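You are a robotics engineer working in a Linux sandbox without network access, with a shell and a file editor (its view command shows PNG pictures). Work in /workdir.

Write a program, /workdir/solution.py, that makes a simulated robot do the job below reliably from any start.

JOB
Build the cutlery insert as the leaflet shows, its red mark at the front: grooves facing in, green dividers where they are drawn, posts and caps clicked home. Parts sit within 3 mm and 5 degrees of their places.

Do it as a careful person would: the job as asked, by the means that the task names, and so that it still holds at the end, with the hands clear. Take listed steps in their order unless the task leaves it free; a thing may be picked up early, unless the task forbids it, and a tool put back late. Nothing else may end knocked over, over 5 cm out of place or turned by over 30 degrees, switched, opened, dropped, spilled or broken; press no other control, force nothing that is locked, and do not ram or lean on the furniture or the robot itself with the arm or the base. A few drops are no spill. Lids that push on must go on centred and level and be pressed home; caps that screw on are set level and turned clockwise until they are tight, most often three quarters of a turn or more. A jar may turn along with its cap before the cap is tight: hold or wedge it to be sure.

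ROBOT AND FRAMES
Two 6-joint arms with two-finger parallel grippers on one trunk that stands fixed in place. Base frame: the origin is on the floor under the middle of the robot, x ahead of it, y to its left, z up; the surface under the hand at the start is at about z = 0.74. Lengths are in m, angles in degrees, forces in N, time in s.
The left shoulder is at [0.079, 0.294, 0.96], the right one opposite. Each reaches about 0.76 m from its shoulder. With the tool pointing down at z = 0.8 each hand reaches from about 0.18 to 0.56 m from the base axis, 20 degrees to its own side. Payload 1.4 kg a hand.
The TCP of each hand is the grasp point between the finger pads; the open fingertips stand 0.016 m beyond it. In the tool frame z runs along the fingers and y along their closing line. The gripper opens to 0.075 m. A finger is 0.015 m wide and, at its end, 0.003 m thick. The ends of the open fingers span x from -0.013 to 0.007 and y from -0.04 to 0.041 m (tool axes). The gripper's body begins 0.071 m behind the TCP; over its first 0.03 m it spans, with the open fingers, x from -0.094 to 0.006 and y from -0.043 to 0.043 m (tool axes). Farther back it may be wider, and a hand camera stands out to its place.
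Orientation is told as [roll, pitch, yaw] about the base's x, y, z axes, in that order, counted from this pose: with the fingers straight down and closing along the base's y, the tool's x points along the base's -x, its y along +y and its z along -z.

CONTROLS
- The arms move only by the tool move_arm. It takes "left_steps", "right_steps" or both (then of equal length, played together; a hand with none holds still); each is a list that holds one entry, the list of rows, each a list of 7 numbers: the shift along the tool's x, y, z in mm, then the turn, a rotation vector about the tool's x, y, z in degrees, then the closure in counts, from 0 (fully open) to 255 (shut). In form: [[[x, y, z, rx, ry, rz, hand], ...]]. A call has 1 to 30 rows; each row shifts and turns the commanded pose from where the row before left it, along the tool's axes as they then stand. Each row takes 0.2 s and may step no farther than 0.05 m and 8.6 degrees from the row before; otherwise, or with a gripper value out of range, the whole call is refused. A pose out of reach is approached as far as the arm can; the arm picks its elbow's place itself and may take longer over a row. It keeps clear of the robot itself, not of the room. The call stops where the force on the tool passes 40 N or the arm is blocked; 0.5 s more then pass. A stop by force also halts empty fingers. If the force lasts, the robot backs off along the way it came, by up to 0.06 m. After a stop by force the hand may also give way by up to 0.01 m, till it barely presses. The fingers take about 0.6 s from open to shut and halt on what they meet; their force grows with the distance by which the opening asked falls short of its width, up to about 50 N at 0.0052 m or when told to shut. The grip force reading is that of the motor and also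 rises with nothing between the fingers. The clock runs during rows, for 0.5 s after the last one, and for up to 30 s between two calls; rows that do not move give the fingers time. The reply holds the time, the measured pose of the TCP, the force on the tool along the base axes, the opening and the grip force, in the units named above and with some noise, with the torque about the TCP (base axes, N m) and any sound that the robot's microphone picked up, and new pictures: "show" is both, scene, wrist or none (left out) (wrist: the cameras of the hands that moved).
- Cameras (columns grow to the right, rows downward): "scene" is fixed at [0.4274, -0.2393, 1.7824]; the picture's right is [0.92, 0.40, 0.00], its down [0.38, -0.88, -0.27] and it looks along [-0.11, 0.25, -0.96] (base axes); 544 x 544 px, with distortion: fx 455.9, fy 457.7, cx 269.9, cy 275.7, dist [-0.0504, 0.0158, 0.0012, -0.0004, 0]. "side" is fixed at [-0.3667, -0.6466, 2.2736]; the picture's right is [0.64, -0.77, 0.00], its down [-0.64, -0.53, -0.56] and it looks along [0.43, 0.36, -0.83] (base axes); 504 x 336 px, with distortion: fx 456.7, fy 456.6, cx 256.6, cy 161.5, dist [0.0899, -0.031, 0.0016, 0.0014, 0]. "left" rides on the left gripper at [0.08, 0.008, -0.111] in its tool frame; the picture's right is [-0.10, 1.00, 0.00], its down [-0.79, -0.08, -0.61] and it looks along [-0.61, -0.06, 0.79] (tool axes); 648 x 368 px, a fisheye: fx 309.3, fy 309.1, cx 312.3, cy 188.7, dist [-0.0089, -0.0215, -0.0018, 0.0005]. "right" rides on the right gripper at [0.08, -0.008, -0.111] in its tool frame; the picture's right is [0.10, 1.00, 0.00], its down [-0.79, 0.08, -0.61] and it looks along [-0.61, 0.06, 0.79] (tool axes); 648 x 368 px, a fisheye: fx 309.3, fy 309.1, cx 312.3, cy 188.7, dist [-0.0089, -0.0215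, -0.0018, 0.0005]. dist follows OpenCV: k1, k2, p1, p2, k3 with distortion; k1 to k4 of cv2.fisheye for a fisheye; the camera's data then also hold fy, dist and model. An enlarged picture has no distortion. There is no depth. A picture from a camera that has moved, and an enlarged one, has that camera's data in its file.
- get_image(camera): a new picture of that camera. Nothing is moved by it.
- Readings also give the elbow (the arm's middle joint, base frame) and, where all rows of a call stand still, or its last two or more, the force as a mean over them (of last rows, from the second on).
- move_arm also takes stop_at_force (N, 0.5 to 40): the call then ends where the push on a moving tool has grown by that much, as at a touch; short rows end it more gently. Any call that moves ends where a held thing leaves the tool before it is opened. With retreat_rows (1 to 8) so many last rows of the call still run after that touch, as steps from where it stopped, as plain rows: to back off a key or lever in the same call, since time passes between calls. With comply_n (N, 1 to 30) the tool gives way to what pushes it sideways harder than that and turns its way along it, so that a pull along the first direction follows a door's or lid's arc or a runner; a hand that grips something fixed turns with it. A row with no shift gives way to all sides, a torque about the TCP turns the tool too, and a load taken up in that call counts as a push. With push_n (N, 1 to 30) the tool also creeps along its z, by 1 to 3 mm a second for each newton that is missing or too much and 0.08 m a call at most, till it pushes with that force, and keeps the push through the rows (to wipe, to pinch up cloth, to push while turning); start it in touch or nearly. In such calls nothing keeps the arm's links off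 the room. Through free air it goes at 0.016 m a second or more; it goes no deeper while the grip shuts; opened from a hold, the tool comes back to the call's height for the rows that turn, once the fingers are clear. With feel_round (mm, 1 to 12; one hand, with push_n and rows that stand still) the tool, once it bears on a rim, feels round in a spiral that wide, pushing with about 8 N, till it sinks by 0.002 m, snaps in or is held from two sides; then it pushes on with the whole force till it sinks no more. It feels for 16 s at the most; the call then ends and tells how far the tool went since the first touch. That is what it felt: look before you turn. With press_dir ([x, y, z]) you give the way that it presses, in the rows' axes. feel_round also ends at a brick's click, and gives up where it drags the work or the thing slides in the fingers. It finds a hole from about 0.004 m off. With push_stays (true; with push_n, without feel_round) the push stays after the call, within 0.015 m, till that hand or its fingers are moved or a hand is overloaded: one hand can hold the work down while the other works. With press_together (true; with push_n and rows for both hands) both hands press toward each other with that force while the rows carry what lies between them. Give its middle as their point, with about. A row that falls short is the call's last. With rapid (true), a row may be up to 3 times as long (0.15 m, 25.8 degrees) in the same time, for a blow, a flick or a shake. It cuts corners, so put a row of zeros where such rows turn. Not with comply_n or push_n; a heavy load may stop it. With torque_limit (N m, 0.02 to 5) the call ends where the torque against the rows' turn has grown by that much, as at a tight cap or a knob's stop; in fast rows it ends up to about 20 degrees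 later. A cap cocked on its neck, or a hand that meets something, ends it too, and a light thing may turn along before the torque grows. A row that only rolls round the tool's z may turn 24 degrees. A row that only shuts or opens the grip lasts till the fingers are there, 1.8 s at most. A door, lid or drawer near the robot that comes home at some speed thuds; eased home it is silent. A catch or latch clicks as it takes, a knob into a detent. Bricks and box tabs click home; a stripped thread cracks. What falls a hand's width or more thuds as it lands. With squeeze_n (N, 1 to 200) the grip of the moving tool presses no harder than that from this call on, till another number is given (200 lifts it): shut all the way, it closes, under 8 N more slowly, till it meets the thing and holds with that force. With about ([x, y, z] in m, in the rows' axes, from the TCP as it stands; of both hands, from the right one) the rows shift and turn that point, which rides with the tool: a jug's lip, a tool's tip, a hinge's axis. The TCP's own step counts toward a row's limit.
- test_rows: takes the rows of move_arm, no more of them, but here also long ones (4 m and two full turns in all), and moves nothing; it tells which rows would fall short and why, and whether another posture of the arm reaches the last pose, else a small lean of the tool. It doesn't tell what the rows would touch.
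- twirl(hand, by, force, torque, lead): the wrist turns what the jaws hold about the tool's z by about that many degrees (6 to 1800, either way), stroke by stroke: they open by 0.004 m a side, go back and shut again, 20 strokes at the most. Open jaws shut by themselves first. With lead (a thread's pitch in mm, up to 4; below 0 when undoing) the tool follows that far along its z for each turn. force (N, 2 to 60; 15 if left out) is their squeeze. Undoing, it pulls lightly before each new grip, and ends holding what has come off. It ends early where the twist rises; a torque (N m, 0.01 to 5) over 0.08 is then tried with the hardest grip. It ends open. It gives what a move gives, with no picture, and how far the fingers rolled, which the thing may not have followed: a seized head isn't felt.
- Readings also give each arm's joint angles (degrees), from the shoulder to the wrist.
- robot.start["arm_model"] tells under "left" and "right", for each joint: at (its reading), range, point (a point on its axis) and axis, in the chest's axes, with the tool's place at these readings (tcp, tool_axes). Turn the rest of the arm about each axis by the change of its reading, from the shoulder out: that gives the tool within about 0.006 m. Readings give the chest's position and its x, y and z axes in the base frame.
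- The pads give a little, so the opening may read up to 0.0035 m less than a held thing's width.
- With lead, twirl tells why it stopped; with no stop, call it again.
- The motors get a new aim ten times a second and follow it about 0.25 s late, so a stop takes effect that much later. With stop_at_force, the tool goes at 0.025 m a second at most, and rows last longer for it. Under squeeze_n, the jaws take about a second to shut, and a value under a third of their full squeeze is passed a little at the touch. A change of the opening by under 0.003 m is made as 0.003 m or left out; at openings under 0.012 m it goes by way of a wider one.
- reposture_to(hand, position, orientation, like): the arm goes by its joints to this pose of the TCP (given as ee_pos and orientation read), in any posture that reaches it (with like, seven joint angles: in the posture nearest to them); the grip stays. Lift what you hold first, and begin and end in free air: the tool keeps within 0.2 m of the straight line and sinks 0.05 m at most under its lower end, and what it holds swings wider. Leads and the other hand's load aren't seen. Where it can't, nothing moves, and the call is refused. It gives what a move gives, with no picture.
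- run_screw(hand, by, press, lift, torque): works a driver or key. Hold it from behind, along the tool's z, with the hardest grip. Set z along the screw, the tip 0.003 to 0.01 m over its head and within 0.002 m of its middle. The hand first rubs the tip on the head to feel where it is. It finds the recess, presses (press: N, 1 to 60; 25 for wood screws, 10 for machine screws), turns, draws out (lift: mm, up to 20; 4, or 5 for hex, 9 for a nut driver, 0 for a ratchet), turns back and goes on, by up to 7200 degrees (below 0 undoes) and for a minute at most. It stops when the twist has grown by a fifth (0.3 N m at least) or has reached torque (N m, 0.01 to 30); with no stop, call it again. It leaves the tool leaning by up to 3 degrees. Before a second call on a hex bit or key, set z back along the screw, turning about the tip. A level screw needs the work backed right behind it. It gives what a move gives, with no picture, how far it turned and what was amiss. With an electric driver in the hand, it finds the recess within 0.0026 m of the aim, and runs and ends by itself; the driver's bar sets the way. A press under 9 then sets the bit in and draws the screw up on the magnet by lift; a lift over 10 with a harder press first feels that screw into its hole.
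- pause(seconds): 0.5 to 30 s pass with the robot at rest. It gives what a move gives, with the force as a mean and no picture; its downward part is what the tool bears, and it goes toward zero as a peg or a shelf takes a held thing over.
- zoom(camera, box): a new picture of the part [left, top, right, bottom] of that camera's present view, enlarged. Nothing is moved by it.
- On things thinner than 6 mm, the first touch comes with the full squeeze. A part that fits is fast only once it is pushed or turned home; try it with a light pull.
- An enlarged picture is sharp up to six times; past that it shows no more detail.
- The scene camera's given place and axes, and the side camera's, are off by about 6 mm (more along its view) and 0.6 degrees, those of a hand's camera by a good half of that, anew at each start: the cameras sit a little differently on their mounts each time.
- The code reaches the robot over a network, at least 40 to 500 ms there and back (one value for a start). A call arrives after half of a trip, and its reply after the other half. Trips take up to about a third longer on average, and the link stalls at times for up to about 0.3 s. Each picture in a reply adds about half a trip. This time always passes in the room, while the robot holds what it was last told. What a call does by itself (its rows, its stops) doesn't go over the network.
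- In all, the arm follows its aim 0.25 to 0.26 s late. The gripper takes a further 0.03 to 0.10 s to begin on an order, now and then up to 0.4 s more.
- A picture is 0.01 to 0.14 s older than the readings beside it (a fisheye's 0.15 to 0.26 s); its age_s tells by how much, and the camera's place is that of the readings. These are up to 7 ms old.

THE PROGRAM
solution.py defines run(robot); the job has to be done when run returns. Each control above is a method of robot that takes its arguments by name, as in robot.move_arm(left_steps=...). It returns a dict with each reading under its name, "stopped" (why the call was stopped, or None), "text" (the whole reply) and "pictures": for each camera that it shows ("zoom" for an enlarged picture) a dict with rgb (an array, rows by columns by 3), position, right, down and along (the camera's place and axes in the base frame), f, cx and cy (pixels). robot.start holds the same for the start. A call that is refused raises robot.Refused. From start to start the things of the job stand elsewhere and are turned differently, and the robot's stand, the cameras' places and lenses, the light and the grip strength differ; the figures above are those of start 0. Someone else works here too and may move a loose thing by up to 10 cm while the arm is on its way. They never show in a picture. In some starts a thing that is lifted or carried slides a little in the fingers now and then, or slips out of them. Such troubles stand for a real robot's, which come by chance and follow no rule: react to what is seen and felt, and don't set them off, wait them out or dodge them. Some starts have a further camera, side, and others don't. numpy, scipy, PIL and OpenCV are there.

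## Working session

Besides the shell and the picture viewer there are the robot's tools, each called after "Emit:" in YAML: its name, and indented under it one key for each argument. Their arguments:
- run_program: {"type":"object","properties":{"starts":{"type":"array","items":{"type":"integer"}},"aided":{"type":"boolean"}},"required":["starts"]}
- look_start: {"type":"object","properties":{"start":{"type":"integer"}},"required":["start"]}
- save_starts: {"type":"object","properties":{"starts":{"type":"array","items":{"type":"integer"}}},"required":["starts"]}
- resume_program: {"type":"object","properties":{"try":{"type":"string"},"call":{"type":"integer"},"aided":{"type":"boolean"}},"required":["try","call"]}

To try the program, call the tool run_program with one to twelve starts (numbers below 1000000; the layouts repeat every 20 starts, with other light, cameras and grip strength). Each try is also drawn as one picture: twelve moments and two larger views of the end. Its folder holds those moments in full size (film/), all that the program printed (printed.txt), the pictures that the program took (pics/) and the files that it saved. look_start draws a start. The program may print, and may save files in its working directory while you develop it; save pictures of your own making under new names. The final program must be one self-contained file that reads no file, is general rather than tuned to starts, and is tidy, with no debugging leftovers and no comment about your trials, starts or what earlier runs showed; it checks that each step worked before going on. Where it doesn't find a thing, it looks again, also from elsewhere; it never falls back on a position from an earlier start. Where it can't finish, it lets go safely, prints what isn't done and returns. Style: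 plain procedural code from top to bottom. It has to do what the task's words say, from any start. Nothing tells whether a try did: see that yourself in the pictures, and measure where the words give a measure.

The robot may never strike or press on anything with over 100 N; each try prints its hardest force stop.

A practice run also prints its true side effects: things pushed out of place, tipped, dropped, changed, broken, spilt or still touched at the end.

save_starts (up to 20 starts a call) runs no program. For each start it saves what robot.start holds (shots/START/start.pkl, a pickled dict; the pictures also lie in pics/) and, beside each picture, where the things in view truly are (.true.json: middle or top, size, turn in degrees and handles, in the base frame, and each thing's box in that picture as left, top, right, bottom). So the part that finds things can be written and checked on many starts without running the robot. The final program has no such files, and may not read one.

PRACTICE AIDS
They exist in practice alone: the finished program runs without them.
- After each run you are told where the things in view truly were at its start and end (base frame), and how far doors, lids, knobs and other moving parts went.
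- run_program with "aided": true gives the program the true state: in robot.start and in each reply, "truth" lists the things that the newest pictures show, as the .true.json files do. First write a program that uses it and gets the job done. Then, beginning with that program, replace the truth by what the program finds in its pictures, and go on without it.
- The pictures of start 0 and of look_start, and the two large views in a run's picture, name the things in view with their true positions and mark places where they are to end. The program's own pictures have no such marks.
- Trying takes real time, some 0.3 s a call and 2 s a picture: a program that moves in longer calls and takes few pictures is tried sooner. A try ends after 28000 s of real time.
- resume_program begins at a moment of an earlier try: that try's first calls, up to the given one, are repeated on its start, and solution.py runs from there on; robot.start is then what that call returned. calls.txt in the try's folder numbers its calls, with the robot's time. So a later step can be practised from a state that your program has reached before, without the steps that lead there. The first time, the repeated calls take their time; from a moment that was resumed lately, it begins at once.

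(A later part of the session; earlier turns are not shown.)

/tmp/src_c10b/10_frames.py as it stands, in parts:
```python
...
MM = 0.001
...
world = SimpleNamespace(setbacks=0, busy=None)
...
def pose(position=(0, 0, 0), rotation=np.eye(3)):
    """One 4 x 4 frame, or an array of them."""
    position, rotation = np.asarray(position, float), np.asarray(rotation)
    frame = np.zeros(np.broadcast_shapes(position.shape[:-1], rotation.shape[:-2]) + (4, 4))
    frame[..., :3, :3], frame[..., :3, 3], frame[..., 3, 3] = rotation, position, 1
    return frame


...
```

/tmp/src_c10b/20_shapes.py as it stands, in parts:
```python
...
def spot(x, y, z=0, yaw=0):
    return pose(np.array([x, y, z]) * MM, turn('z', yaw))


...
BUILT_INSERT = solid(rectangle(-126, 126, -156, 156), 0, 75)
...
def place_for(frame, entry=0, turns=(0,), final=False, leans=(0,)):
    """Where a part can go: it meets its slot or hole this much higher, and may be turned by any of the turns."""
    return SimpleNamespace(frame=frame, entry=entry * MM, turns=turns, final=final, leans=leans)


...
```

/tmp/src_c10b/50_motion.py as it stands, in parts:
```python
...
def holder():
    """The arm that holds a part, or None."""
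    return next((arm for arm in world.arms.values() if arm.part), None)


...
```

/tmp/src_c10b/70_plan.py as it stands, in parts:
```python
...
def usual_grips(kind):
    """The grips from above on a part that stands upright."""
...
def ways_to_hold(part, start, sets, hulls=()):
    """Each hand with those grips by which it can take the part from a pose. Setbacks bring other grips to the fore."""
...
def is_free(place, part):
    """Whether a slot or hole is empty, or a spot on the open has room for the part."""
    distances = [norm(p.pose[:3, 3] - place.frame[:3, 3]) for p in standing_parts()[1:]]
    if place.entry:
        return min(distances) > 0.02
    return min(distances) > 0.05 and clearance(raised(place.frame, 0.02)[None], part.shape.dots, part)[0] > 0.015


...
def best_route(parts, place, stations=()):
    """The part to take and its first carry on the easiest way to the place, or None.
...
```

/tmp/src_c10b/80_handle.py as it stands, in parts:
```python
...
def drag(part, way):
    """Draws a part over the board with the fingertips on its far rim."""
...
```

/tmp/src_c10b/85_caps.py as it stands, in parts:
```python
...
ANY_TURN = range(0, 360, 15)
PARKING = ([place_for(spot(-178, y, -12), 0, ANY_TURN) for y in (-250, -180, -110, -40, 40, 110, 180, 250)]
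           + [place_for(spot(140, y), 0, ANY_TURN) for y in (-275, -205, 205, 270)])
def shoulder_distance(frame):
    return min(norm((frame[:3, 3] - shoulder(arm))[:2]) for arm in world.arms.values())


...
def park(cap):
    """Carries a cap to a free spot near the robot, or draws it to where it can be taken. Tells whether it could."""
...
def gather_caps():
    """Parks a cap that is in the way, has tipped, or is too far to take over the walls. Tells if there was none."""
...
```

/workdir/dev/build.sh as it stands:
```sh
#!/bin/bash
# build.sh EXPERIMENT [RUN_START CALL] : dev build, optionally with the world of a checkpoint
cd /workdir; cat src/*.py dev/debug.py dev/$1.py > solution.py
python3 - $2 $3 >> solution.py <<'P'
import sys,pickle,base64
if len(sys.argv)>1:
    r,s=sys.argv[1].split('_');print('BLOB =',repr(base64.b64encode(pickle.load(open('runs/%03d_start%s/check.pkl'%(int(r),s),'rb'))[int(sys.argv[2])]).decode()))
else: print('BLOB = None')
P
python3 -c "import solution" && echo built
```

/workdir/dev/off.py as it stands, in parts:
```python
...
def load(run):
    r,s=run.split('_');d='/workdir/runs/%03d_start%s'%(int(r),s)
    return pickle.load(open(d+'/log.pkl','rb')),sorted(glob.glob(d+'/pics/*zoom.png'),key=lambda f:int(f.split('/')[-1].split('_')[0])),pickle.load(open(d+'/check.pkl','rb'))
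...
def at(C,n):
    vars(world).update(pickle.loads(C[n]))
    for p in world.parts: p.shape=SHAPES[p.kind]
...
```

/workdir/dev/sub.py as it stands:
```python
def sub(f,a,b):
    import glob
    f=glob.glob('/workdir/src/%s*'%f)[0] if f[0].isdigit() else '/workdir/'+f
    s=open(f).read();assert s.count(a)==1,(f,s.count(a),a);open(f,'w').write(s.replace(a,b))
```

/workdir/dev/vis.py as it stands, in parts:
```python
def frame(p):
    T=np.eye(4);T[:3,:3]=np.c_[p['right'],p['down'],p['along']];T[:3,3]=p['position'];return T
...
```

```bash
cd /workdir/dev; python3 - <<'E'
from sub import sub
sub('85',"""def parking_spots(cap):
    \"\"\"The free spots near the robot, each after the cost of taking the cap from there once the insert stands.\"\"\"
    spots = []
    for place in PARKING:
        if shoulder_distance(place.frame) < 0.56 and is_free(place, cap):
            count = sum(len(way.grips) for _, way in ways_to_hold(cap, place.frame, usual_grips('cap'), [BUILT_INSERT]))
            spots += [(14 / count + (place.frame[0, 3] > 0), place)] if count else []
    return sorted(spots, key=first)
""","""def later_grips(cap, frame):
    \"\"\"By how many grips a hand could easily take a cap from a pose once the insert stands.\"\"\"
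    if shoulder_distance(frame) > 0.57 or frame[2, 2] < 0.9:
        return 0
    return sum(len(way.grips) for _, way in ways_to_hold(cap, frame, usual_grips('cap'), [BUILT_INSERT]))


def parking_spots(cap):
    \"\"\"The free spots near the robot, each after the cost of taking the cap from there later.\"\"\"
    counts = [(later_grips(cap, place.frame), place) for place in PARKING if is_free(place, cap)]
    return sorted(((14 / count + (place.frame[0, 3] > 0), place) for count, place in counts if count), key=first)
""")
E
cat > t28.py <<'E'
from off import *
import plan
for run in ['39_100','39_93','39_97','37_89','39_101','39_94','39_96','37_88']:
    L,Z,C=load(run);at(C,min(C))
    cap=[p for p in world.parts if p.kind=='cap'][0]
    print(run,'full racks',[later_grips(cap,p.frame)*is_free(p,cap) for p in PARKING])
    world.parts=[p for p in world.parts if p.kind=='plate']
    print('       empty',[later_grips(cap,p.frame) for p in PARKING])
E
python3 t28.py
```

```text
39_100 full racks [np.int64(0), np.int64(0), np.int64(0), np.int64(0), np.int64(0), np.int64(0), np.int64(0), np.int64(0), np.int64(39), np.int64(0), np.int64(16), np.int64(38)]
       empty [3, 0, 0, 0, 0, 0, 0, 3, 122, 75, 74, 124]
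39_93 full racks [np.int64(2), np.int64(0), np.int64(0), np.int64(0), np.int64(0), np.int64(0), np.int64(0), np.int64(1), np.int64(39), np.int64(60), np.int64(15), np.int64(38)]
       empty [3, 0, 0, 0, 0, 0, 0, 3, 122, 75, 72, 124]
39_97 full racks [np.int64(0), np.int64(0), np.int64(0), np.int64(0), np.int64(0), np.int64(0), np.int64(0), np.int64(0), np.int64(39), np.int64(0), np.int64(17), np.int64(36)]
       empty [1, 0, 0, 0, 0, 0, 0, 1, 126, 75, 72, 124]
37_89 full racks [np.int64(17), np.int64(5), np.int64(0), np.int64(0), np.int64(0), np.int64(0), np.int64(8), np.int64(19), np.int64(25), np.int64(18), np.int64(0), np.int64(24)]
       empty [21, 7, 0, 0, 0, 0, 10, 24, 93, 33, 61, 100]
39_101 full racks [np.int64(40), np.int64(15), np.int64(6), np.int64(6), np.int64(6), np.int64(6), np.int64(12), np.int64(38), np.int64(17), np.int64(13), np.int64(3), np.int64(15)]
       empty [44, 21, 6, 6, 6, 6, 21, 43, 65, 28, 38, 86]
39_94 full racks [np.int64(82), np.int64(39), np.int64(23), np.int64(24), np.int64(23), np.int64(19), np.int64(34), np.int64(79), np.int64(0), np.int64(0), np.int64(0), np.int64(0)]
       empty [88, 46, 23, 24, 23, 19, 45, 86, 0, 0, 0, 0]
39_96 full racks [np.int64(119), np.int64(68), np.int64(55), np.int64(56), np.int64(55), np.int64(55), np.int64(59), np.int64(116), np.int64(0), np.int64(0), np.int64(0), np.int64(0)]
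       empty [123, 74, 55, 56, 55, 55, 74, 123, 0, 0, 0, 0]
37_88 full racks [np.int64(123), np.int64(74), np.int64(69), np.int64(68), np.int64(71), np.int64(52), np.int64(69), np.int64(123), np.int64(0), np.int64(0), np.int64(0), np.int64(0)]
       empty [129, 81, 69, 68, 71, 52, 81, 130, 0, 0, 0, 0]
```

```bash
cd /workdir/dev; python3 - <<'E'
from sub import sub
sub('85',"""    return sorted(((14 / count + (place.frame[0, 3] > 0), place) for count, place in counts if count), key=first)
""","""    return sorted(((14 / count + (place.frame[0, 3] > 0), place) for count, place in counts if count > 11), key=first)
""")
sub('85',"""    \"\"\"Parks a cap that is in the way, has tipped, or is too far to take over the walls. Tells if there was none.\"\"\"
    caps = [part for part in world.parts if part.kind == 'cap' and not part.home.final]
    caps = [cap for cap in caps if shoulder_distance(cap.home.frame) > 0.575 or cap.home.frame[2, 2] < 0.9
            or (abs(cap.home.frame[:2, 3]) < (0.14, 0.17)).all()]
    caps.sort(key=lambda cap: (cap is not world.busy, shoulder_distance(cap.pose)))
    return not any(park(cap) for cap in caps if not holder() or holder().part is cap)
""","""    \"\"\"Parks one more cap that would be hard to take once the insert stands. Tells if there was none to park.\"\"\"
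    caps = [(later_grips(cap, cap.home.frame), cap) for cap in world.parts
            if cap.kind == 'cap' and not cap.home.final and (not holder() or holder().part is cap)]
    caps.sort(key=lambda pair: (pair[1] is not world.busy, pair[0], shoulder_distance(pair[1].pose)))
    return not any(park(cap) for count, cap in caps if count < 8)
""")
sub('85',"for y in range(-160, 161, 20)]","for y in range(-200, 201, 20)]")
E
cat > t29.py <<'E'
from off import *
import plan
log=[]
def mv(part,c):
    log.append('(%d,%d)->(%d,%d)%s c%.1f'%(*part.pose[:2,3]/MM,*c.end[:2,3]/MM,c.arm.hand[0]+'H'*bool(c.giver),c.cost));part.pose=c.end;part.home=place_for(c.end);world.busy=part
def dr(part,way):
    log.append('drag(%d,%d)by(%d,%d)'%(*part.pose[:2,3]/MM,*way[:2]/MM));part.pose=pose(way)@part.pose;part.home=place_for(part.pose);world.busy=part
plan.move=mv;plan.drag=dr
if __name__=='__main__':
  for run in ['37_%d'%s for s in range(81,93)]+['39_%d'%s for s in range(93,101)]:
    L,Z,C=load(run);at(C,min(C));world.busy=None;log.clear();t=time.time()
    for i in range(12):
        if gather_caps(): break
    t1=time.time();gather_caps()
    print(int(run[3:])%20,*log,[later_grips(c,c.pose) for c in world.parts if c.kind=='cap'],'%.0fs %.2fs'%(t1-t,time.time()-t1))
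E
python3 t29.py
```

```text
1 (167,-131)->(-178,-250)r c0.7 (175,124)->(-178,250)l c1.0 (156,-37)->(-178,-180)r c1.2 (169,34)->(140,-205)r c5.3 [11, 34, 18, 34] 2s 0.17s
2 (164,-174)->(-178,-250)r c0.6 (169,34)->(-178,250)l c1.0 (156,-29)->(140,270)l c1.1 drag(169,142)by(-23,-142) (146,0)->(140,-205)r c3.0 [23, 30, 15, 26] 9s 0.15s
3 (159,-119)->(-178,-250)r c0.6 (179,164)->(-178,250)l c1.0 (165,-49)->(140,-205)r c1.2 drag(169,33)by(-23,-53) (146,-19)->(140,-275)r c2.5 [24, 23, 25, 25] 7s 0.15s
4 (173,151)->(-178,250)l c0.9 (169,-103)->(-178,-250)r c0.9 (169,35)->(140,270)l c1.5 (169,-34)->(140,-205)r c1.4 [25, 25, 19, 18] 2s 0.16s
5 (170,103)->(-178,250)l c0.6 (170,34)->(140,270)l c1.0 (174,-155)->(-178,-250)r c1.4 (166,-19)->(140,-205)r c3.5 [14, 18, 17, 19] 2s 0.16s
6 (154,94)->(-178,250)l c0.7 (156,-51)->(-178,-250)r c1.0 (169,35)->(140,-205)r c4.2 (165,-147)->(140,-275)r c0.6 [25, 29, 31, 25] 2s 0.16s
7 (186,123)->(-178,250)l c0.8 (185,-169)->(-178,-250)r c1.0 (170,35)->(140,270)l c1.0 (170,-34)->(140,-205)r c2.0 [26, 22, 20, 18] 2s 0.15s
8 (169,104)->(-178,250)l c5.0 (157,51)->(-178,40)l c5.3 drag(172,-133)by(-26,-6) (146,-140)->(-178,-250)r c6.0 drag(168,-34)by(-22,74) (146,40)->(-178,-40)l c3.7 [70, 124, 123, 73] 5s 0.35s
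9 (152,-142)->(-178,-250)r c0.6 (169,35)->(-178,250)l c1.0 (169,-34)->(140,-205)r c1.8 (156,168)->(140,270)l c0.3 [16, 18, 19, 24] 3s 0.14s
10 (151,-186)->(-178,-250)r c8.8 (170,104)->(-178,250)l c4.3 drag(170,34)by(-24,5) (146,40)->(-178,40)l c2.9 drag(164,-43)by(-18,63) (146,19)->(-178,-40)l c4.0 [126, 76, 123, 78] 5s 0.26s
11 (159,101)->(-178,250)l c7.9 (159,-86)->(-178,-250)r c8.3 drag(169,-35)by(-23,-44) (146,-80)->(-178,-180)r c4.5 drag(169,34)by(-23,65) (146,100)->(-178,180)l c3.9 [122, 72, 114, 60] 5s 0.17s
12 (177,120)->(-178,250)l c0.7 (169,-170)->(-178,-250)r c0.7 (170,34)->(140,-205)r c12.1 drag(164,-52)by(-18,-27) (146,-80)->(140,-275)r c1.6 [17, 21, 24, 16] 6s 0.14s
13 (185,-43)->(140,-205)r c0.6 (170,34)->(140,270)l c0.6 (170,104)->(140,205)l c0.4 (170,-105)->(140,-275)r c0.2 [39, 60, 37, 15] 3s 0.20s
14 (175,165)->(-178,250)l c1.5 (170,35)->(-178,180)l c2.0 (170,-104)->(-178,-250)r c2.7 (170,-34)->(-178,-40)l c4.3 [25, 82, 79, 35] 2s 0.21s
15 (187,145)->(-178,250)l c0.6 (169,33)->(140,270)l c1.0 (168,-137)->(-178,-250)r c1.0 (169,-35)->(140,-205)r c2.2 [16, 33, 20, 28] 2s 0.15s
16 (167,-150)->(-178,-250)r c5.3 drag(169,104)by(-23,-4) (146,100)->(-178,250)l c3.3 drag(152,53)by(-6,26) (146,80)->(-178,180)l c4.5 drag(168,-35)by(-22,-44) (146,-80)->(-178,-180)r c4.0 [69, 118, 115, 60] 7s 0.18s
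17 (170,-35)->(140,270)l c0.6 (170,34)->(140,205)l c0.2 drag(158,122)by(-12,-102) (146,20)->(140,-275)r c2.3 [35, 22, 40, 17] 7s 0.18s
18 (163,-162)->(140,-275)r c0.7 (170,35)->(-178,250)l c1.0 (170,-34)->(140,-205)r c2.5 (170,105)->(140,270)l c0.6 [17, 15, 19, 19] 2s 0.13s
19 (160,90)->(-178,250)l c1.4 (169,34)->(-178,180)l c2.0 (161,-114)->(-178,-250)r c2.7 (169,-35)->(-178,-40)l c4.6 [82, 24, 38, 80] 2s 0.22s
0 (170,-34)->(140,-275)r c0.6 (165,17)->(140,270)l c0.6 (160,128)->(140,205)l c0.2 [39, 50, 16, 37] 1s 0.18s
```

```bash
cd /workdir/dev; python3 - <<'E'
from sub import sub
sub('85',"if count > 11)","if count > 3)")
sub('85',"if count < 8)","if count < 2)")
E
python3 t29.py
```

```text
1 (167,-131)->(-178,-250)r c0.7 (175,124)->(-178,250)l c1.0 (156,-37)->(-178,-180)r c1.2 (169,34)->(-178,180)l c1.4 [11, 34, 9, 34] 3s 0.17s
2 (164,-174)->(-178,-250)r c0.6 (169,34)->(-178,250)l c1.0 (156,-29)->(140,270)l c1.1 [23, 30, 2, 26] 2s 0.15s
3 (159,-119)->(-178,-250)r c0.6 (179,164)->(-178,250)l c1.0 (165,-49)->(140,-205)r c1.2 (169,33)->(-178,180)l c1.5 [24, 23, 25, 7] 3s 0.17s
4 (173,151)->(-178,250)l c0.9 (169,-103)->(-178,-250)r c0.9 (169,35)->(140,270)l c1.5 (169,-34)->(140,-205)r c1.4 [25, 25, 19, 18] 3s 0.16s
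5 (170,103)->(-178,250)l c0.6 (170,34)->(140,270)l c1.0 (174,-155)->(-178,-250)r c1.4 (166,-19)->(-178,180)l c1.4 [8, 18, 17, 19] 3s 0.16s
6 (154,94)->(-178,250)l c0.7 (156,-51)->(-178,-250)r c1.0 (169,35)->(-178,180)l c1.4 (165,-147)->(140,-205)r c0.6 [25, 29, 31, 8] 3s 0.17s
7 (186,123)->(-178,250)l c0.8 (185,-169)->(-178,-250)r c1.0 (170,35)->(140,270)l c1.0 (170,-34)->(-178,180)l c1.4 [26, 8, 20, 18] 3s 0.17s
8 (169,104)->(-178,250)l c5.0 (157,51)->(-178,40)l c5.3 drag(172,-133)by(-26,-6) (146,-140)->(-178,-250)r c6.0 drag(168,-34)by(-22,74) (146,40)->(-178,-40)l c3.7 [70, 124, 123, 73] 5s 0.25s
9 (152,-142)->(-178,-250)r c0.6 (169,35)->(-178,250)l c1.0 (169,-34)->(-178,180)l c1.4 [16, 8, 19, 6] 2s 0.15s
10 (151,-186)->(-178,-250)r c8.8 (170,104)->(-178,250)l c4.3 drag(170,34)by(-24,5) (146,40)->(-178,40)l c2.9 drag(164,-43)by(-18,63) (146,19)->(-178,-40)l c4.0 [126, 76, 123, 78] 5s 0.26s
11 (159,101)->(-178,250)l c7.9 (159,-86)->(-178,-250)r c8.3 drag(169,-35)by(-23,-44) (146,-80)->(-178,-180)r c4.5 drag(169,34)by(-23,65) (146,100)->(-178,180)l c3.9 [122, 72, 114, 60] 5s 0.18s
12 (177,120)->(-178,250)l c0.7 (169,-170)->(-178,-250)r c0.7 (170,34)->(-178,180)l c1.0 (164,-52)->(140,-205)r c1.5 [16, 21, 24, 8] 3s 0.18s
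13 (185,-43)->(140,-205)r c0.6 (170,34)->(140,270)l c0.6 [4, 60, 37, 3] 2s 0.16s
14 (175,165)->(-178,250)l c1.5 (170,35)->(-178,180)l c2.0 (170,-104)->(-178,-250)r c2.7 (170,-34)->(-178,-40)l c4.3 [25, 82, 79, 35] 2s 0.26s
15 (187,145)->(-178,250)l c0.6 (169,33)->(-178,180)l c1.0 (168,-137)->(-178,-250)r c1.0 (169,-35)->(140,270)l c2.0 [20, 33, 10, 28] 3s 0.16s
16 (167,-150)->(-178,-250)r c5.3 drag(169,104)by(-23,-4) (146,100)->(-178,250)l c3.3 drag(152,53)by(-6,26) (146,80)->(-178,180)l c4.5 drag(168,-35)by(-22,-44) (146,-80)->(-178,-180)r c4.0 [69, 118, 115, 60] 8s 0.21s
17 (170,-35)->(140,270)l c0.6 [35, 22, 6, 4] 0s 0.18s
18 (163,-162)->(140,-275)r c0.7 (170,35)->(-178,250)l c1.0 (170,-34)->(-178,180)l c1.5 (170,105)->(140,270)l c0.6 [17, 8, 19, 19] 3s 0.18s
19 (160,90)->(-178,250)l c1.4 (169,34)->(-178,180)l c2.0 (161,-114)->(-178,-250)r c2.7 (169,-35)->(-178,-40)l c4.6 [82, 24, 38, 80] 2s 0.24s
0 (170,-34)->(140,-275)r c0.6 (165,17)->(140,270)l c0.6 [39, 50, 4, 37] 1s 0.20s
```

```bash
cd /workdir/dev; cat > t30.py <<'E'
from t29 import *
for run in sys.argv[1:]:
    L,Z,C=load(run);n=max(C)
    print(run)
    for x in (150,172):
        row=[]
        for y in range(-200,201,25):
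            at(C,n);log.clear();world.setbacks=0
            cap=[p for p in world.parts if p.kind=='cap' and not p.done][0];cap.pose=spot(x,y);cap.home=place_for(cap.pose);world.busy=cap
            for i in range(4):
                if gather_caps(): break
            r=best_route([cap],place_for(spot(-108,138,60.7),6.5,ANY_TURN,True))
            row.append((''.join('d' if l[0]=='d' else 'p' for l in log)+('+' if r else 'X')).rjust(4))
        print(x,*row)
E
timeout 570 python3 t30.py 39_102 39_100 39_94
```

```text
39_102
150    +   p+    X   d+   d+    X    X  dp+   p+   p+   p+   p+   p+   p+   p+    +    +
172   p+   p+   p+   p+   p+   d+   d+   p+   p+   p+   p+   p+   p+    +    +    +    +
39_100
150    +    +    +    +   p+   p+   p+   p+   p+   p+   p+   p+   p+   p+    +    +    +
172    +    +    +    +    +    +   p+   p+   p+   p+   p+   p+    +    +    +    +    +
39_94
150   p+  dp+    X    X    X    X    X    X    X    X    X    X    X  dp+    X  dp+   p+
172   p+   p+  dp+  dp+  dp+    X    X    X    X  dp+  dp+    X   p+   p+   p+   p+   p+
```

```bash
cd /workdir; dev/build.sh x4
```

```text
built
```

Emit:
run_program:
  starts: [117,118,119,120,121,122,123,124,125,126,127,129]

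```text
start 117: the program ran to its end; ended at 1029 s after 806 calls; force stops 0; side effects: none; picture: runs/041_start117/film.png
truly, at the start (base frame, m): long dark wall middle [0.42, 0.412, 0.777], turned 0.0 degrees; short dark wall middle [0.39, 0.33, 0.777], turned 0.0 degrees; long dark wall middle [0.42, 0.371, 0.777], turned 0.0 degrees; short dark wall middle [0.39, 0.289, 0.777], turned 0.0 degrees; pale long divider middle [0.39, -0.23, 0.777], turned 0.0 degrees; pale long divider middle [0.39, -0.271, 0.777], turned 0.0 degrees; pale long divider middle [0.39, -0.312, 0.777], turned 0.0 degrees; green cross divider middle [0.28, -0.162, 0.777], turned -90.0 degrees; green cross divider middle [0.325, -0.162, 0.777], turned -90.0 degrees; green cross divider middle [0.37, -0.162, 0.777], turned -90.0 degrees; green cross divider middle [0.415, -0.162, 0.777], turned -90.0 degrees; green cross divider middle [0.46, -0.162, 0.777], turned -90.0 degrees; slotted corner post middle [0.285, 0.242, 0.786], turned -90.0 degrees; black post cap middle [0.548, 0.173, 0.758], turned 91.0 degrees; slotted corner post middle [0.347, 0.242, 0.786], turned -90.0 degrees; black post cap middle [0.56, 0.085, 0.758], turned -90.0 degrees
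truly, at the end (base frame, m): long dark wall middle [0.281, 0.05, 0.787], turned -90.0 degrees; short dark wall middle [0.389, 0.189, 0.787], turned 180.0 degrees; long dark wall middle [0.497, 0.051, 0.787], turned 90.0 degrees; short dark wall middle [0.389, -0.088, 0.787], turned 0.0 degrees; pale long divider middle [0.39, 0.119, 0.787], turned 0.0 degrees; pale long divider middle [0.389, 0.051, 0.787], turned 0.0 degrees; pale long divider middle [0.389, -0.019, 0.787], turned 0.0 degrees; green cross divider middle [0.441, 0.155, 0.787], turned -90.0 degrees; green cross divider middle [0.441, 0.017, 0.787], turned -90.0 degrees; green cross divider middle [0.389, 0.085, 0.787], turned -90.0 degrees; green cross divider middle [0.337, 0.154, 0.787], turned -89.0 degrees; green cross divider middle [0.337, -0.053, 0.787], turned -90.0 degrees; slotted corner post middle [0.497, -0.088, 0.786], turned 1.0 degrees; black post cap middle [0.497, 0.188, 0.819], turned 89.0 degrees; slotted corner post middle [0.497, 0.188, 0.786], turned -90.0 degrees; black post cap middle [0.281, -0.088, 0.819], turned -89.0 degrees

start 118: the program ran to its end; ended at 1521 s after 869 calls; force stops 0; side effects: none; picture: runs/041_start118/film.png
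truly, at the start (base frame, m): long dark wall middle [0.47, 0.412, 0.777], turned 0.0 degrees; short dark wall middle [0.44, 0.33, 0.777], turned 0.0 degrees; long dark wall middle [0.47, 0.371, 0.777], turned 0.0 degrees; short dark wall middle [0.44, 0.289, 0.777], turned 0.0 degrees; pale long divider middle [0.44, -0.23, 0.777], turned 0.0 degrees; pale long divider middle [0.44, -0.271, 0.777], turned 0.0 degrees; pale long divider middle [0.44, -0.312, 0.777], turned 0.0 degrees; green cross divider middle [0.33, -0.162, 0.777], turned -90.0 degrees; green cross divider middle [0.375, -0.162, 0.777], turned -90.0 degrees; green cross divider middle [0.42, -0.162, 0.777], turned -90.0 degrees; green cross divider middle [0.465, -0.162, 0.777], turned -90.0 degrees; green cross divider middle [0.51, -0.162, 0.777], turned -90.0 degrees; slotted corner post middle [0.335, 0.242, 0.786], turned -90.0 degrees; black post cap middle [0.61, 0.155, 0.758], turned -90.0 degrees; slotted corner post middle [0.397, 0.242, 0.786], turned -90.0 degrees; black post cap middle [0.61, 0.085, 0.758], turned -90.0 degrees
truly, at the end (base frame, m): long dark wall middle [0.331, 0.051, 0.787], turned -90.0 degrees; short dark wall middle [0.439, 0.189, 0.787], turned -180.0 degrees; long dark wall middle [0.548, 0.051, 0.787], turned 90.0 degrees; short dark wall middle [0.439, -0.087, 0.787], turned 0.0 degrees; pale long divider middle [0.439, 0.12, 0.787], turned 0.0 degrees; pale long divider middle [0.439, 0.052, 0.787], turned 0.0 degrees; pale long divider middle [0.439, -0.018, 0.787], turned 0.0 degrees; green cross divider middle [0.491, 0.155, 0.787], turned -90.0 degrees; green cross divider middle [0.491, 0.017, 0.787], turned -90.0 degrees; green cross divider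 middle [0.439, 0.086, 0.787], turned -90.0 degrees; green cross divider middle [0.388, 0.155, 0.787], turned -90.0 degrees; green cross divider middle [0.387, -0.053, 0.787], turned -90.0 degrees; slotted corner post middle [0.331, -0.087, 0.786], turned -90.0 degrees; black post cap middle [0.547, 0.189, 0.819], turned -93.0 degrees; slotted corner post middle [0.547, -0.087, 0.786], turned -90.0 degrees; black post cap middle [0.331, 0.189, 0.819], turned -34.0 degrees

start 119: the program ran to its end; ended at 1151 s after 922 calls; force stops 0; side effects: none; picture: runs/041_start119/film.png
truly, at the start (base frame, m): long dark wall middle [0.52, 0.412, 0.777], turned 0.0 degrees; short dark wall middle [0.49, 0.33, 0.777], turned 0.0 degrees; long dark wall middle [0.52, 0.371, 0.777], turned 0.0 degrees; short dark wall middle [0.49, 0.289, 0.777], turned 0.0 degrees; pale long divider middle [0.49, -0.23, 0.777], turned 0.0 degrees; pale long divider middle [0.49, -0.271, 0.777], turned 0.0 degrees; pale long divider middle [0.49, -0.312, 0.777], turned 0.0 degrees; green cross divider middle [0.38, -0.162, 0.777], turned -90.0 degrees; green cross divider middle [0.425, -0.162, 0.777], turned -90.0 degrees; green cross divider middle [0.47, -0.162, 0.777], turned -90.0 degrees; green cross divider middle [0.515, -0.162, 0.777], turned -90.0 degrees; green cross divider middle [0.56, -0.162, 0.777], turned -90.0 degrees; slotted corner post middle [0.385, 0.242, 0.786], turned -90.0 degrees; black post cap middle [0.651, 0.141, 0.758], turned -36.0 degrees; slotted corner post middle [0.447, 0.242, 0.786], turned -90.0 degrees; black post cap middle [0.66, 0.085, 0.758], turned -90.0 degrees
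truly, at the end (base frame, m): long dark wall middle [0.382, 0.05, 0.787], turned -90.0 degrees; short dark wall middle [0.49, 0.188, 0.787], turned -180.0 degrees; long dark wall middle [0.599, 0.051, 0.787], turned 90.0 degrees; short dark wall middle [0.49, -0.088, 0.787], turned 0.0 degrees; pale long divider middle [0.49, 0.12, 0.787], turned 0.0 degrees; pale long divider middle [0.491, 0.051, 0.787], turned 0.0 degrees; pale long divider middle [0.49, -0.018, 0.787], turned 0.0 degrees; green cross divider middle [0.542, 0.154, 0.787], turned -89.0 degrees; green cross divider middle [0.438, 0.154, 0.787], turned -90.0 degrees; green cross divider middle [0.542, 0.016, 0.787], turned -90.0 degrees; green cross divider middle [0.491, 0.086, 0.787], turned -90.0 degrees; green cross divider middle [0.438, -0.054, 0.787], turned -90.0 degrees; slotted corner post middle [0.599, -0.088, 0.786], turned -91.0 degrees; black post cap middle [0.598, 0.188, 0.819], turned 68.0 degrees; slotted corner post middle [0.383, -0.088, 0.786], turned -89.0 degrees; black post cap middle [0.382, 0.188, 0.819], turned -90.0 degrees

start 120: the program ran to its end; ended at 1202 s after 862 calls; force stops 0; side effects: none; picture: runs/041_start120/film.png
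truly, at the start (base frame, m): long dark wall middle [0.42, 0.362, 0.777], turned 0.0 degrees; short dark wall middle [0.39, 0.28, 0.777], turned 0.0 degrees; long dark wall middle [0.42, 0.321, 0.777], turned 0.0 degrees; short dark wall middle [0.39, 0.239, 0.777], turned 0.0 degrees; pale long divider middle [0.39, -0.28, 0.777], turned 0.0 degrees; pale long divider middle [0.39, -0.321, 0.777], turned 0.0 degrees; pale long divider middle [0.39, -0.362, 0.777], turned 0.0 degrees; green cross divider middle [0.28, -0.212, 0.777], turned -90.0 degrees; green cross divider middle [0.325, -0.212, 0.777], turned -90.0 degrees; green cross divider middle [0.37, -0.212, 0.777], turned -90.0 degrees; green cross divider middle [0.415, -0.212, 0.777], turned -90.0 degrees; green cross divider middle [0.46, -0.212, 0.777], turned -90.0 degrees; slotted corner post middle [0.285, 0.192, 0.786], turned -90.0 degrees; black post cap middle [0.55, 0.128, 0.758], turned -60.0 degrees; slotted corner post middle [0.347, 0.192, 0.786], turned -90.0 degrees; black post cap middle [0.555, 0.017, 0.758], turned -69.0 degrees
truly, at the end (base frame, m): long dark wall middle [0.281, 0.001, 0.787], turned -90.0 degrees; short dark wall middle [0.389, -0.138, 0.787], turned 0.0 degrees; long dark wall middle [0.498, 0.0, 0.787], turned 90.0 degrees; short dark wall middle [0.39, 0.138, 0.787], turned 180.0 degrees; pale long divider middle [0.389, 0.069, 0.787], turned 0.0 degrees; pale long divider middle [0.389, 0.0, 0.787], turned 0.0 degrees; pale long divider middle [0.389, -0.069, 0.787], turned 0.0 degrees; green cross divider middle [0.441, 0.103, 0.787], turned -90.0 degrees; green cross divider middle [0.441, -0.034, 0.787], turned -90.0 degrees; green cross divider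 middle [0.39, 0.035, 0.787], turned -90.0 degrees; green cross divider middle [0.338, 0.103, 0.787], turned -90.0 degrees; green cross divider middle [0.337, -0.104, 0.787], turned -90.0 degrees; slotted corner post middle [0.497, -0.138, 0.786], turned -91.0 degrees; black post cap middle [0.282, 0.139, 0.819], turned -60.0 degrees; slotted corner post middle [0.498, 0.138, 0.786], turned -90.0 degrees; black post cap middle [0.498, 0.138, 0.819], turned 168.0 degrees

start 121: the program ran to its end; ended at 1287 s after 969 calls; force stops 0; side effects: none; picture: runs/041_start121/film.png
truly, at the start (base frame, m): long dark wall middle [0.47, 0.362, 0.777], turned 0.0 degrees; short dark wall middle [0.44, 0.28, 0.777], turned 0.0 degrees; long dark wall middle [0.47, 0.321, 0.777], turned 0.0 degrees; short dark wall middle [0.44, 0.239, 0.777], turned 0.0 degrees; pale long divider middle [0.44, -0.28, 0.777], turned 0.0 degrees; pale long divider middle [0.44, -0.321, 0.777], turned 0.0 degrees; pale long divider middle [0.44, -0.362, 0.777], turned 0.0 degrees; green cross divider middle [0.33, -0.212, 0.777], turned -90.0 degrees; green cross divider middle [0.375, -0.212, 0.777], turned -90.0 degrees; green cross divider middle [0.42, -0.212, 0.777], turned -90.0 degrees; green cross divider middle [0.465, -0.212, 0.777], turned -90.0 degrees; green cross divider middle [0.51, -0.212, 0.777], turned -90.0 degrees; slotted corner post middle [0.335, 0.192, 0.786], turned -90.0 degrees; black post cap middle [0.616, 0.126, 0.758], turned 135.0 degrees; slotted corner post middle [0.397, 0.192, 0.786], turned -90.0 degrees; black post cap middle [0.61, 0.035, 0.758], turned -90.0 degrees
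truly, at the end (base frame, m): long dark wall middle [0.331, 0.001, 0.787], turned -90.0 degrees; short dark wall middle [0.439, 0.139, 0.787], turned -180.0 degrees; long dark wall middle [0.548, 0.001, 0.787], turned 90.0 degrees; short dark wall middle [0.44, -0.138, 0.787], turned 0.0 degrees; pale long divider middle [0.439, 0.07, 0.787], turned 0.0 degrees; pale long divider middle [0.439, 0.001, 0.787], turned 0.0 degrees; pale long divider middle [0.44, -0.068, 0.787], turned 0.0 degrees; green cross divider middle [0.491, -0.033, 0.787], turned -89.0 degrees; green cross divider middle [0.439, 0.036, 0.787], turned -90.0 degrees; green cross divider middle [0.491, 0.104, 0.787], turned -90.0 degrees; green cross divider middle [0.387, 0.105, 0.787], turned -90.0 degrees; green cross divider middle [0.388, -0.102, 0.787], turned -90.0 degrees; slotted corner post middle [0.547, -0.138, 0.786], turned -180.0 degrees; black post cap middle [0.331, 0.138, 0.819], turned 135.0 degrees; slotted corner post middle [0.331, -0.138, 0.786], turned -89.0 degrees; black post cap middle [0.547, 0.138, 0.819], turned -32.0 degrees

start 122: the program ran to its end; ended at 1149 s after 907 calls; force stops 0; side effects: none; picture: runs/041_start122/film.png
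truly, at the start (base frame, m): long dark wall middle [0.47, 0.412, 0.777], turned 0.0 degrees; short dark wall middle [0.44, 0.33, 0.777], turned 0.0 degrees; long dark wall middle [0.47, 0.371, 0.777], turned 0.0 degrees; short dark wall middle [0.44, 0.289, 0.777], turned 0.0 degrees; pale long divider middle [0.44, -0.23, 0.777], turned 0.0 degrees; pale long divider middle [0.44, -0.271, 0.777], turned 0.0 degrees; pale long divider middle [0.44, -0.312, 0.777], turned 0.0 degrees; green cross divider middle [0.33, -0.162, 0.777], turned -90.0 degrees; green cross divider middle [0.375, -0.162, 0.777], turned -90.0 degrees; green cross divider middle [0.42, -0.162, 0.777], turned -90.0 degrees; green cross divider middle [0.465, -0.162, 0.777], turned -90.0 degrees; green cross divider middle [0.51, -0.162, 0.777], turned -90.0 degrees; slotted corner post middle [0.335, 0.242, 0.786], turned -90.0 degrees; black post cap middle [0.61, 0.194, 0.758], turned -74.0 degrees; slotted corner post middle [0.397, 0.242, 0.786], turned -90.0 degrees; black post cap middle [0.61, 0.085, 0.758], turned -90.0 degrees
truly, at the end (base frame, m): long dark wall middle [0.331, 0.051, 0.787], turned -90.0 degrees; short dark wall middle [0.44, 0.189, 0.787], turned 180.0 degrees; long dark wall middle [0.547, 0.051, 0.787], turned 90.0 degrees; short dark wall middle [0.439, -0.087, 0.787], turned 0.0 degrees; pale long divider middle [0.44, 0.12, 0.787], turned 0.0 degrees; pale long divider middle [0.439, 0.051, 0.787], turned 0.0 degrees; pale long divider middle [0.439, -0.018, 0.787], turned 0.0 degrees; green cross divider middle [0.491, 0.154, 0.787], turned -90.0 degrees; green cross divider middle [0.491, 0.017, 0.787], turned -90.0 degrees; green cross divider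 middle [0.439, 0.086, 0.787], turned -90.0 degrees; green cross divider middle [0.388, 0.155, 0.787], turned -90.0 degrees; green cross divider middle [0.387, -0.052, 0.787], turned -90.0 degrees; slotted corner post middle [0.331, -0.087, 0.786], turned -90.0 degrees; black post cap middle [0.331, 0.189, 0.819], turned -75.0 degrees; slotted corner post middle [0.547, -0.087, 0.786], turned -91.0 degrees; black post cap middle [0.331, -0.087, 0.819], turned 46.0 degrees

start 123: the program ran to its end; ended at 1115 s after 880 calls; force stops 0; side effects: none; picture: runs/041_start123/film.png
truly, at the start (base frame, m): long dark wall middle [0.47, 0.362, 0.777], turned 0.0 degrees; short dark wall middle [0.44, 0.28, 0.777], turned 0.0 degrees; long dark wall middle [0.47, 0.321, 0.777], turned 0.0 degrees; short dark wall middle [0.44, 0.239, 0.777], turned 0.0 degrees; pale long divider middle [0.44, -0.28, 0.777], turned 0.0 degrees; pale long divider middle [0.44, -0.321, 0.777], turned 0.0 degrees; pale long divider middle [0.44, -0.362, 0.777], turned 0.0 degrees; green cross divider middle [0.33, -0.212, 0.777], turned -90.0 degrees; green cross divider middle [0.375, -0.212, 0.777], turned -90.0 degrees; green cross divider middle [0.42, -0.212, 0.777], turned -90.0 degrees; green cross divider middle [0.465, -0.212, 0.777], turned -90.0 degrees; green cross divider middle [0.51, -0.212, 0.777], turned -90.0 degrees; slotted corner post middle [0.335, 0.192, 0.786], turned -90.0 degrees; black post cap middle [0.62, 0.166, 0.758], turned 162.0 degrees; slotted corner post middle [0.397, 0.192, 0.786], turned -90.0 degrees; black post cap middle [0.61, 0.035, 0.758], turned -90.0 degrees
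truly, at the end (base frame, m): long dark wall middle [0.331, 0.0, 0.787], turned -90.0 degrees; short dark wall middle [0.44, 0.138, 0.787], turned 180.0 degrees; long dark wall middle [0.547, 0.0, 0.787], turned 90.0 degrees; short dark wall middle [0.439, -0.138, 0.787], turned 0.0 degrees; pale long divider middle [0.44, 0.069, 0.787], turned 0.0 degrees; pale long divider middle [0.44, 0.0, 0.787], turned 0.0 degrees; pale long divider middle [0.439, -0.069, 0.787], turned 0.0 degrees; green cross divider middle [0.491, -0.034, 0.787], turned -90.0 degrees; green cross divider middle [0.44, 0.035, 0.787], turned -90.0 degrees; green cross divider middle [0.492, 0.104, 0.787], turned -90.0 degrees; green cross divider middle [0.388, 0.104, 0.787], turned -90.0 degrees; green cross divider middle [0.387, -0.104, 0.787], turned -90.0 degrees; slotted corner post middle [0.547, -0.138, 0.786], turned -180.0 degrees; black post cap middle [0.548, 0.138, 0.819], turned 162.0 degrees; slotted corner post middle [0.331, -0.138, 0.786], turned -90.0 degrees; black post cap middle [0.332, 0.138, 0.819], turned -1.0 degrees

start 124: the program ran to its end; ended at 1241 s after 919 calls; force stops 0; side effects: none; picture: runs/041_start124/film.png
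truly, at the start (base frame, m): long dark wall middle [0.47, 0.362, 0.777], turned 0.0 degrees; short dark wall middle [0.44, 0.28, 0.777], turned 0.0 degrees; long dark wall middle [0.47, 0.321, 0.777], turned 0.0 degrees; short dark wall middle [0.44, 0.239, 0.777], turned 0.0 degrees; pale long divider middle [0.44, -0.28, 0.777], turned 0.0 degrees; pale long divider middle [0.44, -0.321, 0.777], turned 0.0 degrees; pale long divider middle [0.44, -0.362, 0.777], turned 0.0 degrees; green cross divider middle [0.33, -0.212, 0.777], turned -90.0 degrees; green cross divider middle [0.375, -0.212, 0.777], turned -90.0 degrees; green cross divider middle [0.42, -0.212, 0.777], turned -90.0 degrees; green cross divider middle [0.465, -0.212, 0.777], turned -90.0 degrees; green cross divider middle [0.51, -0.212, 0.777], turned -90.0 degrees; slotted corner post middle [0.335, 0.192, 0.786], turned -90.0 degrees; black post cap middle [0.613, 0.151, 0.758], turned -23.0 degrees; slotted corner post middle [0.397, 0.192, 0.786], turned -90.0 degrees; black post cap middle [0.61, 0.035, 0.758], turned -90.0 degrees
truly, at the end (base frame, m): long dark wall middle [0.331, 0.001, 0.787], turned -90.0 degrees; short dark wall middle [0.44, 0.139, 0.787], turned 180.0 degrees; long dark wall middle [0.548, 0.0, 0.787], turned 90.0 degrees; short dark wall middle [0.439, -0.138, 0.787], turned 0.0 degrees; pale long divider middle [0.441, 0.07, 0.787], turned 0.0 degrees; pale long divider middle [0.44, 0.0, 0.787], turned 0.0 degrees; pale long divider middle [0.44, -0.068, 0.787], turned 0.0 degrees; green cross divider middle [0.492, -0.034, 0.787], turned -90.0 degrees; green cross divider middle [0.388, 0.105, 0.787], turned -90.0 degrees; green cross divider middle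 [0.492, 0.104, 0.787], turned -90.0 degrees; green cross divider middle [0.44, 0.035, 0.787], turned 90.0 degrees; green cross divider middle [0.387, -0.103, 0.787], turned -90.0 degrees; slotted corner post middle [0.547, -0.138, 0.786], turned -180.0 degrees; black post cap middle [0.548, 0.138, 0.819], turned -52.0 degrees; slotted corner post middle [0.331, -0.137, 0.786], turned -90.0 degrees; black post cap middle [0.332, 0.139, 0.819], turned 12.0 degrees

start 125: the program ran to its end; ended at 1156 s after 857 calls; force stops 0; side effects: none; picture: runs/041_start125/film.png
truly, at the start (base frame, m): long dark wall middle [0.47, 0.412, 0.777], turned 0.0 degrees; short dark wall middle [0.44, 0.33, 0.777], turned 0.0 degrees; long dark wall middle [0.47, 0.371, 0.777], turned 0.0 degrees; short dark wall middle [0.44, 0.289, 0.777], turned 0.0 degrees; pale long divider middle [0.44, -0.23, 0.777], turned 0.0 degrees; pale long divider middle [0.44, -0.271, 0.777], turned 0.0 degrees; pale long divider middle [0.44, -0.312, 0.777], turned 0.0 degrees; green cross divider middle [0.33, -0.162, 0.777], turned -90.0 degrees; green cross divider middle [0.375, -0.162, 0.777], turned -90.0 degrees; green cross divider middle [0.42, -0.162, 0.777], turned -90.0 degrees; green cross divider middle [0.465, -0.162, 0.777], turned -90.0 degrees; green cross divider middle [0.51, -0.162, 0.777], turned -90.0 degrees; slotted corner post middle [0.335, 0.242, 0.786], turned -90.0 degrees; black post cap middle [0.61, 0.155, 0.758], turned -90.0 degrees; slotted corner post middle [0.397, 0.242, 0.786], turned -90.0 degrees; black post cap middle [0.61, 0.085, 0.758], turned -90.0 degrees
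truly, at the end (base frame, m): long dark wall middle [0.331, 0.051, 0.787], turned -90.0 degrees; short dark wall middle [0.439, 0.189, 0.787], turned 180.0 degrees; long dark wall middle [0.548, 0.051, 0.787], turned 90.0 degrees; short dark wall middle [0.439, -0.088, 0.787], turned 0.0 degrees; pale long divider middle [0.439, 0.12, 0.787], turned 0.0 degrees; pale long divider middle [0.439, 0.051, 0.787], turned 0.0 degrees; pale long divider middle [0.439, -0.018, 0.787], turned 0.0 degrees; green cross divider middle [0.491, 0.154, 0.787], turned -90.0 degrees; green cross divider middle [0.491, 0.016, 0.787], turned -90.0 degrees; green cross divider middle [0.439, 0.086, 0.787], turned -90.0 degrees; green cross divider middle [0.387, 0.155, 0.787], turned -90.0 degrees; green cross divider middle [0.387, -0.053, 0.787], turned -90.0 degrees; slotted corner post middle [0.331, -0.087, 0.786], turned -90.0 degrees; black post cap middle [0.547, -0.088, 0.818], turned -91.0 degrees; slotted corner post middle [0.547, -0.088, 0.786], turned -91.0 degrees; black post cap middle [0.332, 0.189, 0.819], turned -91.0 degrees

start 126: the program ran to its end; ended at 1179 s after 900 calls; force stops 0; side effects: none; picture: runs/041_start126/film.png
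truly, at the start (base frame, m): long dark wall middle [0.47, 0.362, 0.777], turned 0.0 degrees; short dark wall middle [0.44, 0.28, 0.777], turned 0.0 degrees; long dark wall middle [0.47, 0.321, 0.777], turned 0.0 degrees; short dark wall middle [0.44, 0.239, 0.777], turned 0.0 degrees; pale long divider middle [0.44, -0.28, 0.777], turned 0.0 degrees; pale long divider middle [0.44, -0.321, 0.777], turned 0.0 degrees; pale long divider middle [0.44, -0.362, 0.777], turned 0.0 degrees; green cross divider middle [0.33, -0.212, 0.777], turned -90.0 degrees; green cross divider middle [0.375, -0.212, 0.777], turned -90.0 degrees; green cross divider middle [0.42, -0.212, 0.777], turned -90.0 degrees; green cross divider middle [0.465, -0.212, 0.777], turned -90.0 degrees; green cross divider middle [0.51, -0.212, 0.777], turned -90.0 degrees; slotted corner post middle [0.335, 0.192, 0.786], turned -90.0 degrees; black post cap middle [0.595, 0.094, 0.758], turned -122.0 degrees; slotted corner post middle [0.397, 0.192, 0.786], turned -90.0 degrees; black post cap middle [0.61, 0.035, 0.758], turned -90.0 degrees
truly, at the end (base frame, m): long dark wall middle [0.331, 0.0, 0.787], turned -90.0 degrees; short dark wall middle [0.439, 0.139, 0.787], turned -180.0 degrees; long dark wall middle [0.548, 0.001, 0.787], turned 90.0 degrees; short dark wall middle [0.44, -0.138, 0.787], turned 0.0 degrees; pale long divider middle [0.439, 0.07, 0.787], turned 0.0 degrees; pale long divider middle [0.439, 0.0, 0.787], turned 0.0 degrees; pale long divider middle [0.439, -0.069, 0.787], turned 0.0 degrees; green cross divider middle [0.491, -0.034, 0.787], turned -90.0 degrees; green cross divider middle [0.439, 0.036, 0.787], turned -90.0 degrees; green cross divider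 middle [0.491, 0.104, 0.787], turned -90.0 degrees; green cross divider middle [0.388, 0.104, 0.787], turned -90.0 degrees; green cross divider middle [0.387, -0.103, 0.787], turned -90.0 degrees; slotted corner post middle [0.548, -0.137, 0.786], turned 179.0 degrees; black post cap middle [0.331, 0.138, 0.819], turned -124.0 degrees; slotted corner post middle [0.332, -0.138, 0.786], turned -89.0 degrees; black post cap middle [0.547, 0.139, 0.819], turned -75.0 degrees

start 127: the program ran to its end; ended at 1353 s after 909 calls; force stops 0; side effects: none; picture: runs/041_start127/film.png
truly, at the start (base frame, m): long dark wall middle [0.47, 0.412, 0.777], turned 0.0 degrees; short dark wall middle [0.44, 0.33, 0.777], turned 0.0 degrees; long dark wall middle [0.47, 0.371, 0.777], turned 0.0 degrees; short dark wall middle [0.44, 0.289, 0.777], turned 0.0 degrees; pale long divider middle [0.44, -0.23, 0.777], turned 0.0 degrees; pale long divider middle [0.44, -0.271, 0.777], turned 0.0 degrees; pale long divider middle [0.44, -0.312, 0.777], turned 0.0 degrees; green cross divider middle [0.33, -0.162, 0.777], turned -90.0 degrees; green cross divider middle [0.375, -0.162, 0.777], turned -90.0 degrees; green cross divider middle [0.42, -0.162, 0.777], turned -90.0 degrees; green cross divider middle [0.465, -0.162, 0.777], turned -90.0 degrees; green cross divider middle [0.51, -0.162, 0.777], turned -90.0 degrees; slotted corner post middle [0.335, 0.242, 0.786], turned -90.0 degrees; black post cap middle [0.626, 0.173, 0.758], turned -101.0 degrees; slotted corner post middle [0.397, 0.242, 0.786], turned -90.0 degrees; black post cap middle [0.61, 0.085, 0.758], turned -90.0 degrees
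truly, at the end (base frame, m): long dark wall middle [0.331, 0.05, 0.787], turned -90.0 degrees; short dark wall middle [0.439, 0.189, 0.787], turned -180.0 degrees; long dark wall middle [0.548, 0.051, 0.787], turned 90.0 degrees; short dark wall middle [0.44, -0.088, 0.787], turned 0.0 degrees; pale long divider middle [0.439, 0.12, 0.787], turned 0.0 degrees; pale long divider middle [0.44, 0.051, 0.787], turned 0.0 degrees; pale long divider middle [0.44, -0.018, 0.787], turned 0.0 degrees; green cross divider middle [0.491, 0.154, 0.787], turned -90.0 degrees; green cross divider middle [0.492, 0.016, 0.787], turned -90.0 degrees; green cross divider middle [0.44, 0.086, 0.787], turned -89.0 degrees; green cross divider middle [0.387, 0.154, 0.787], turned -90.0 degrees; green cross divider middle [0.388, -0.053, 0.787], turned -90.0 degrees; slotted corner post middle [0.332, -0.088, 0.786], turned -90.0 degrees; black post cap middle [0.547, 0.188, 0.819], turned 64.0 degrees; slotted corner post middle [0.548, -0.088, 0.786], turned -90.0 degrees; black post cap middle [0.331, 0.188, 0.819], turned -90.0 degrees

start 129: the program ran to its end; ended at 1286 s after 959 calls; force stops 0; side effects: none; picture: runs/041_start129/film.png
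truly, at the start (base frame, m): long dark wall middle [0.47, 0.412, 0.777], turned 0.0 degrees; short dark wall middle [0.44, 0.33, 0.777], turned 0.0 degrees; long dark wall middle [0.47, 0.371, 0.777], turned 0.0 degrees; short dark wall middle [0.44, 0.289, 0.777], turned 0.0 degrees; pale long divider middle [0.44, -0.23, 0.777], turned 0.0 degrees; pale long divider middle [0.44, -0.271, 0.777], turned 0.0 degrees; pale long divider middle [0.44, -0.312, 0.777], turned 0.0 degrees; green cross divider middle [0.33, -0.162, 0.777], turned -90.0 degrees; green cross divider middle [0.375, -0.162, 0.777], turned -90.0 degrees; green cross divider middle [0.42, -0.162, 0.777], turned -90.0 degrees; green cross divider middle [0.465, -0.162, 0.777], turned -90.0 degrees; green cross divider middle [0.51, -0.162, 0.777], turned -90.0 degrees; slotted corner post middle [0.335, 0.242, 0.786], turned -90.0 degrees; black post cap middle [0.597, 0.218, 0.758], turned -142.0 degrees; slotted corner post middle [0.397, 0.242, 0.786], turned -90.0 degrees; black post cap middle [0.61, 0.085, 0.758], turned -90.0 degrees
truly, at the end (base frame, m): long dark wall middle [0.331, 0.051, 0.787], turned -90.0 degrees; short dark wall middle [0.439, 0.189, 0.787], turned -180.0 degrees; long dark wall middle [0.547, 0.051, 0.787], turned 90.0 degrees; short dark wall middle [0.439, -0.088, 0.787], turned 0.0 degrees; pale long divider middle [0.439, 0.121, 0.787], turned 0.0 degrees; pale long divider middle [0.438, 0.051, 0.787], turned 0.0 degrees; pale long divider middle [0.439, -0.018, 0.787], turned 0.0 degrees; green cross divider middle [0.49, 0.155, 0.787], turned -90.0 degrees; green cross divider middle [0.386, -0.054, 0.787], turned -90.0 degrees; green cross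 divider middle [0.491, 0.017, 0.787], turned -90.0 degrees; green cross divider middle [0.438, 0.086, 0.787], turned -90.0 degrees; green cross divider middle [0.387, 0.155, 0.787], turned -90.0 degrees; slotted corner post middle [0.331, -0.087, 0.786], turned -90.0 degrees; black post cap middle [0.331, 0.189, 0.819], turned -143.0 degrees; slotted corner post middle [0.547, -0.087, 0.786], turned -90.0 degrees; black post cap middle [0.331, -0.087, 0.819], turned -89.0 degrees
```

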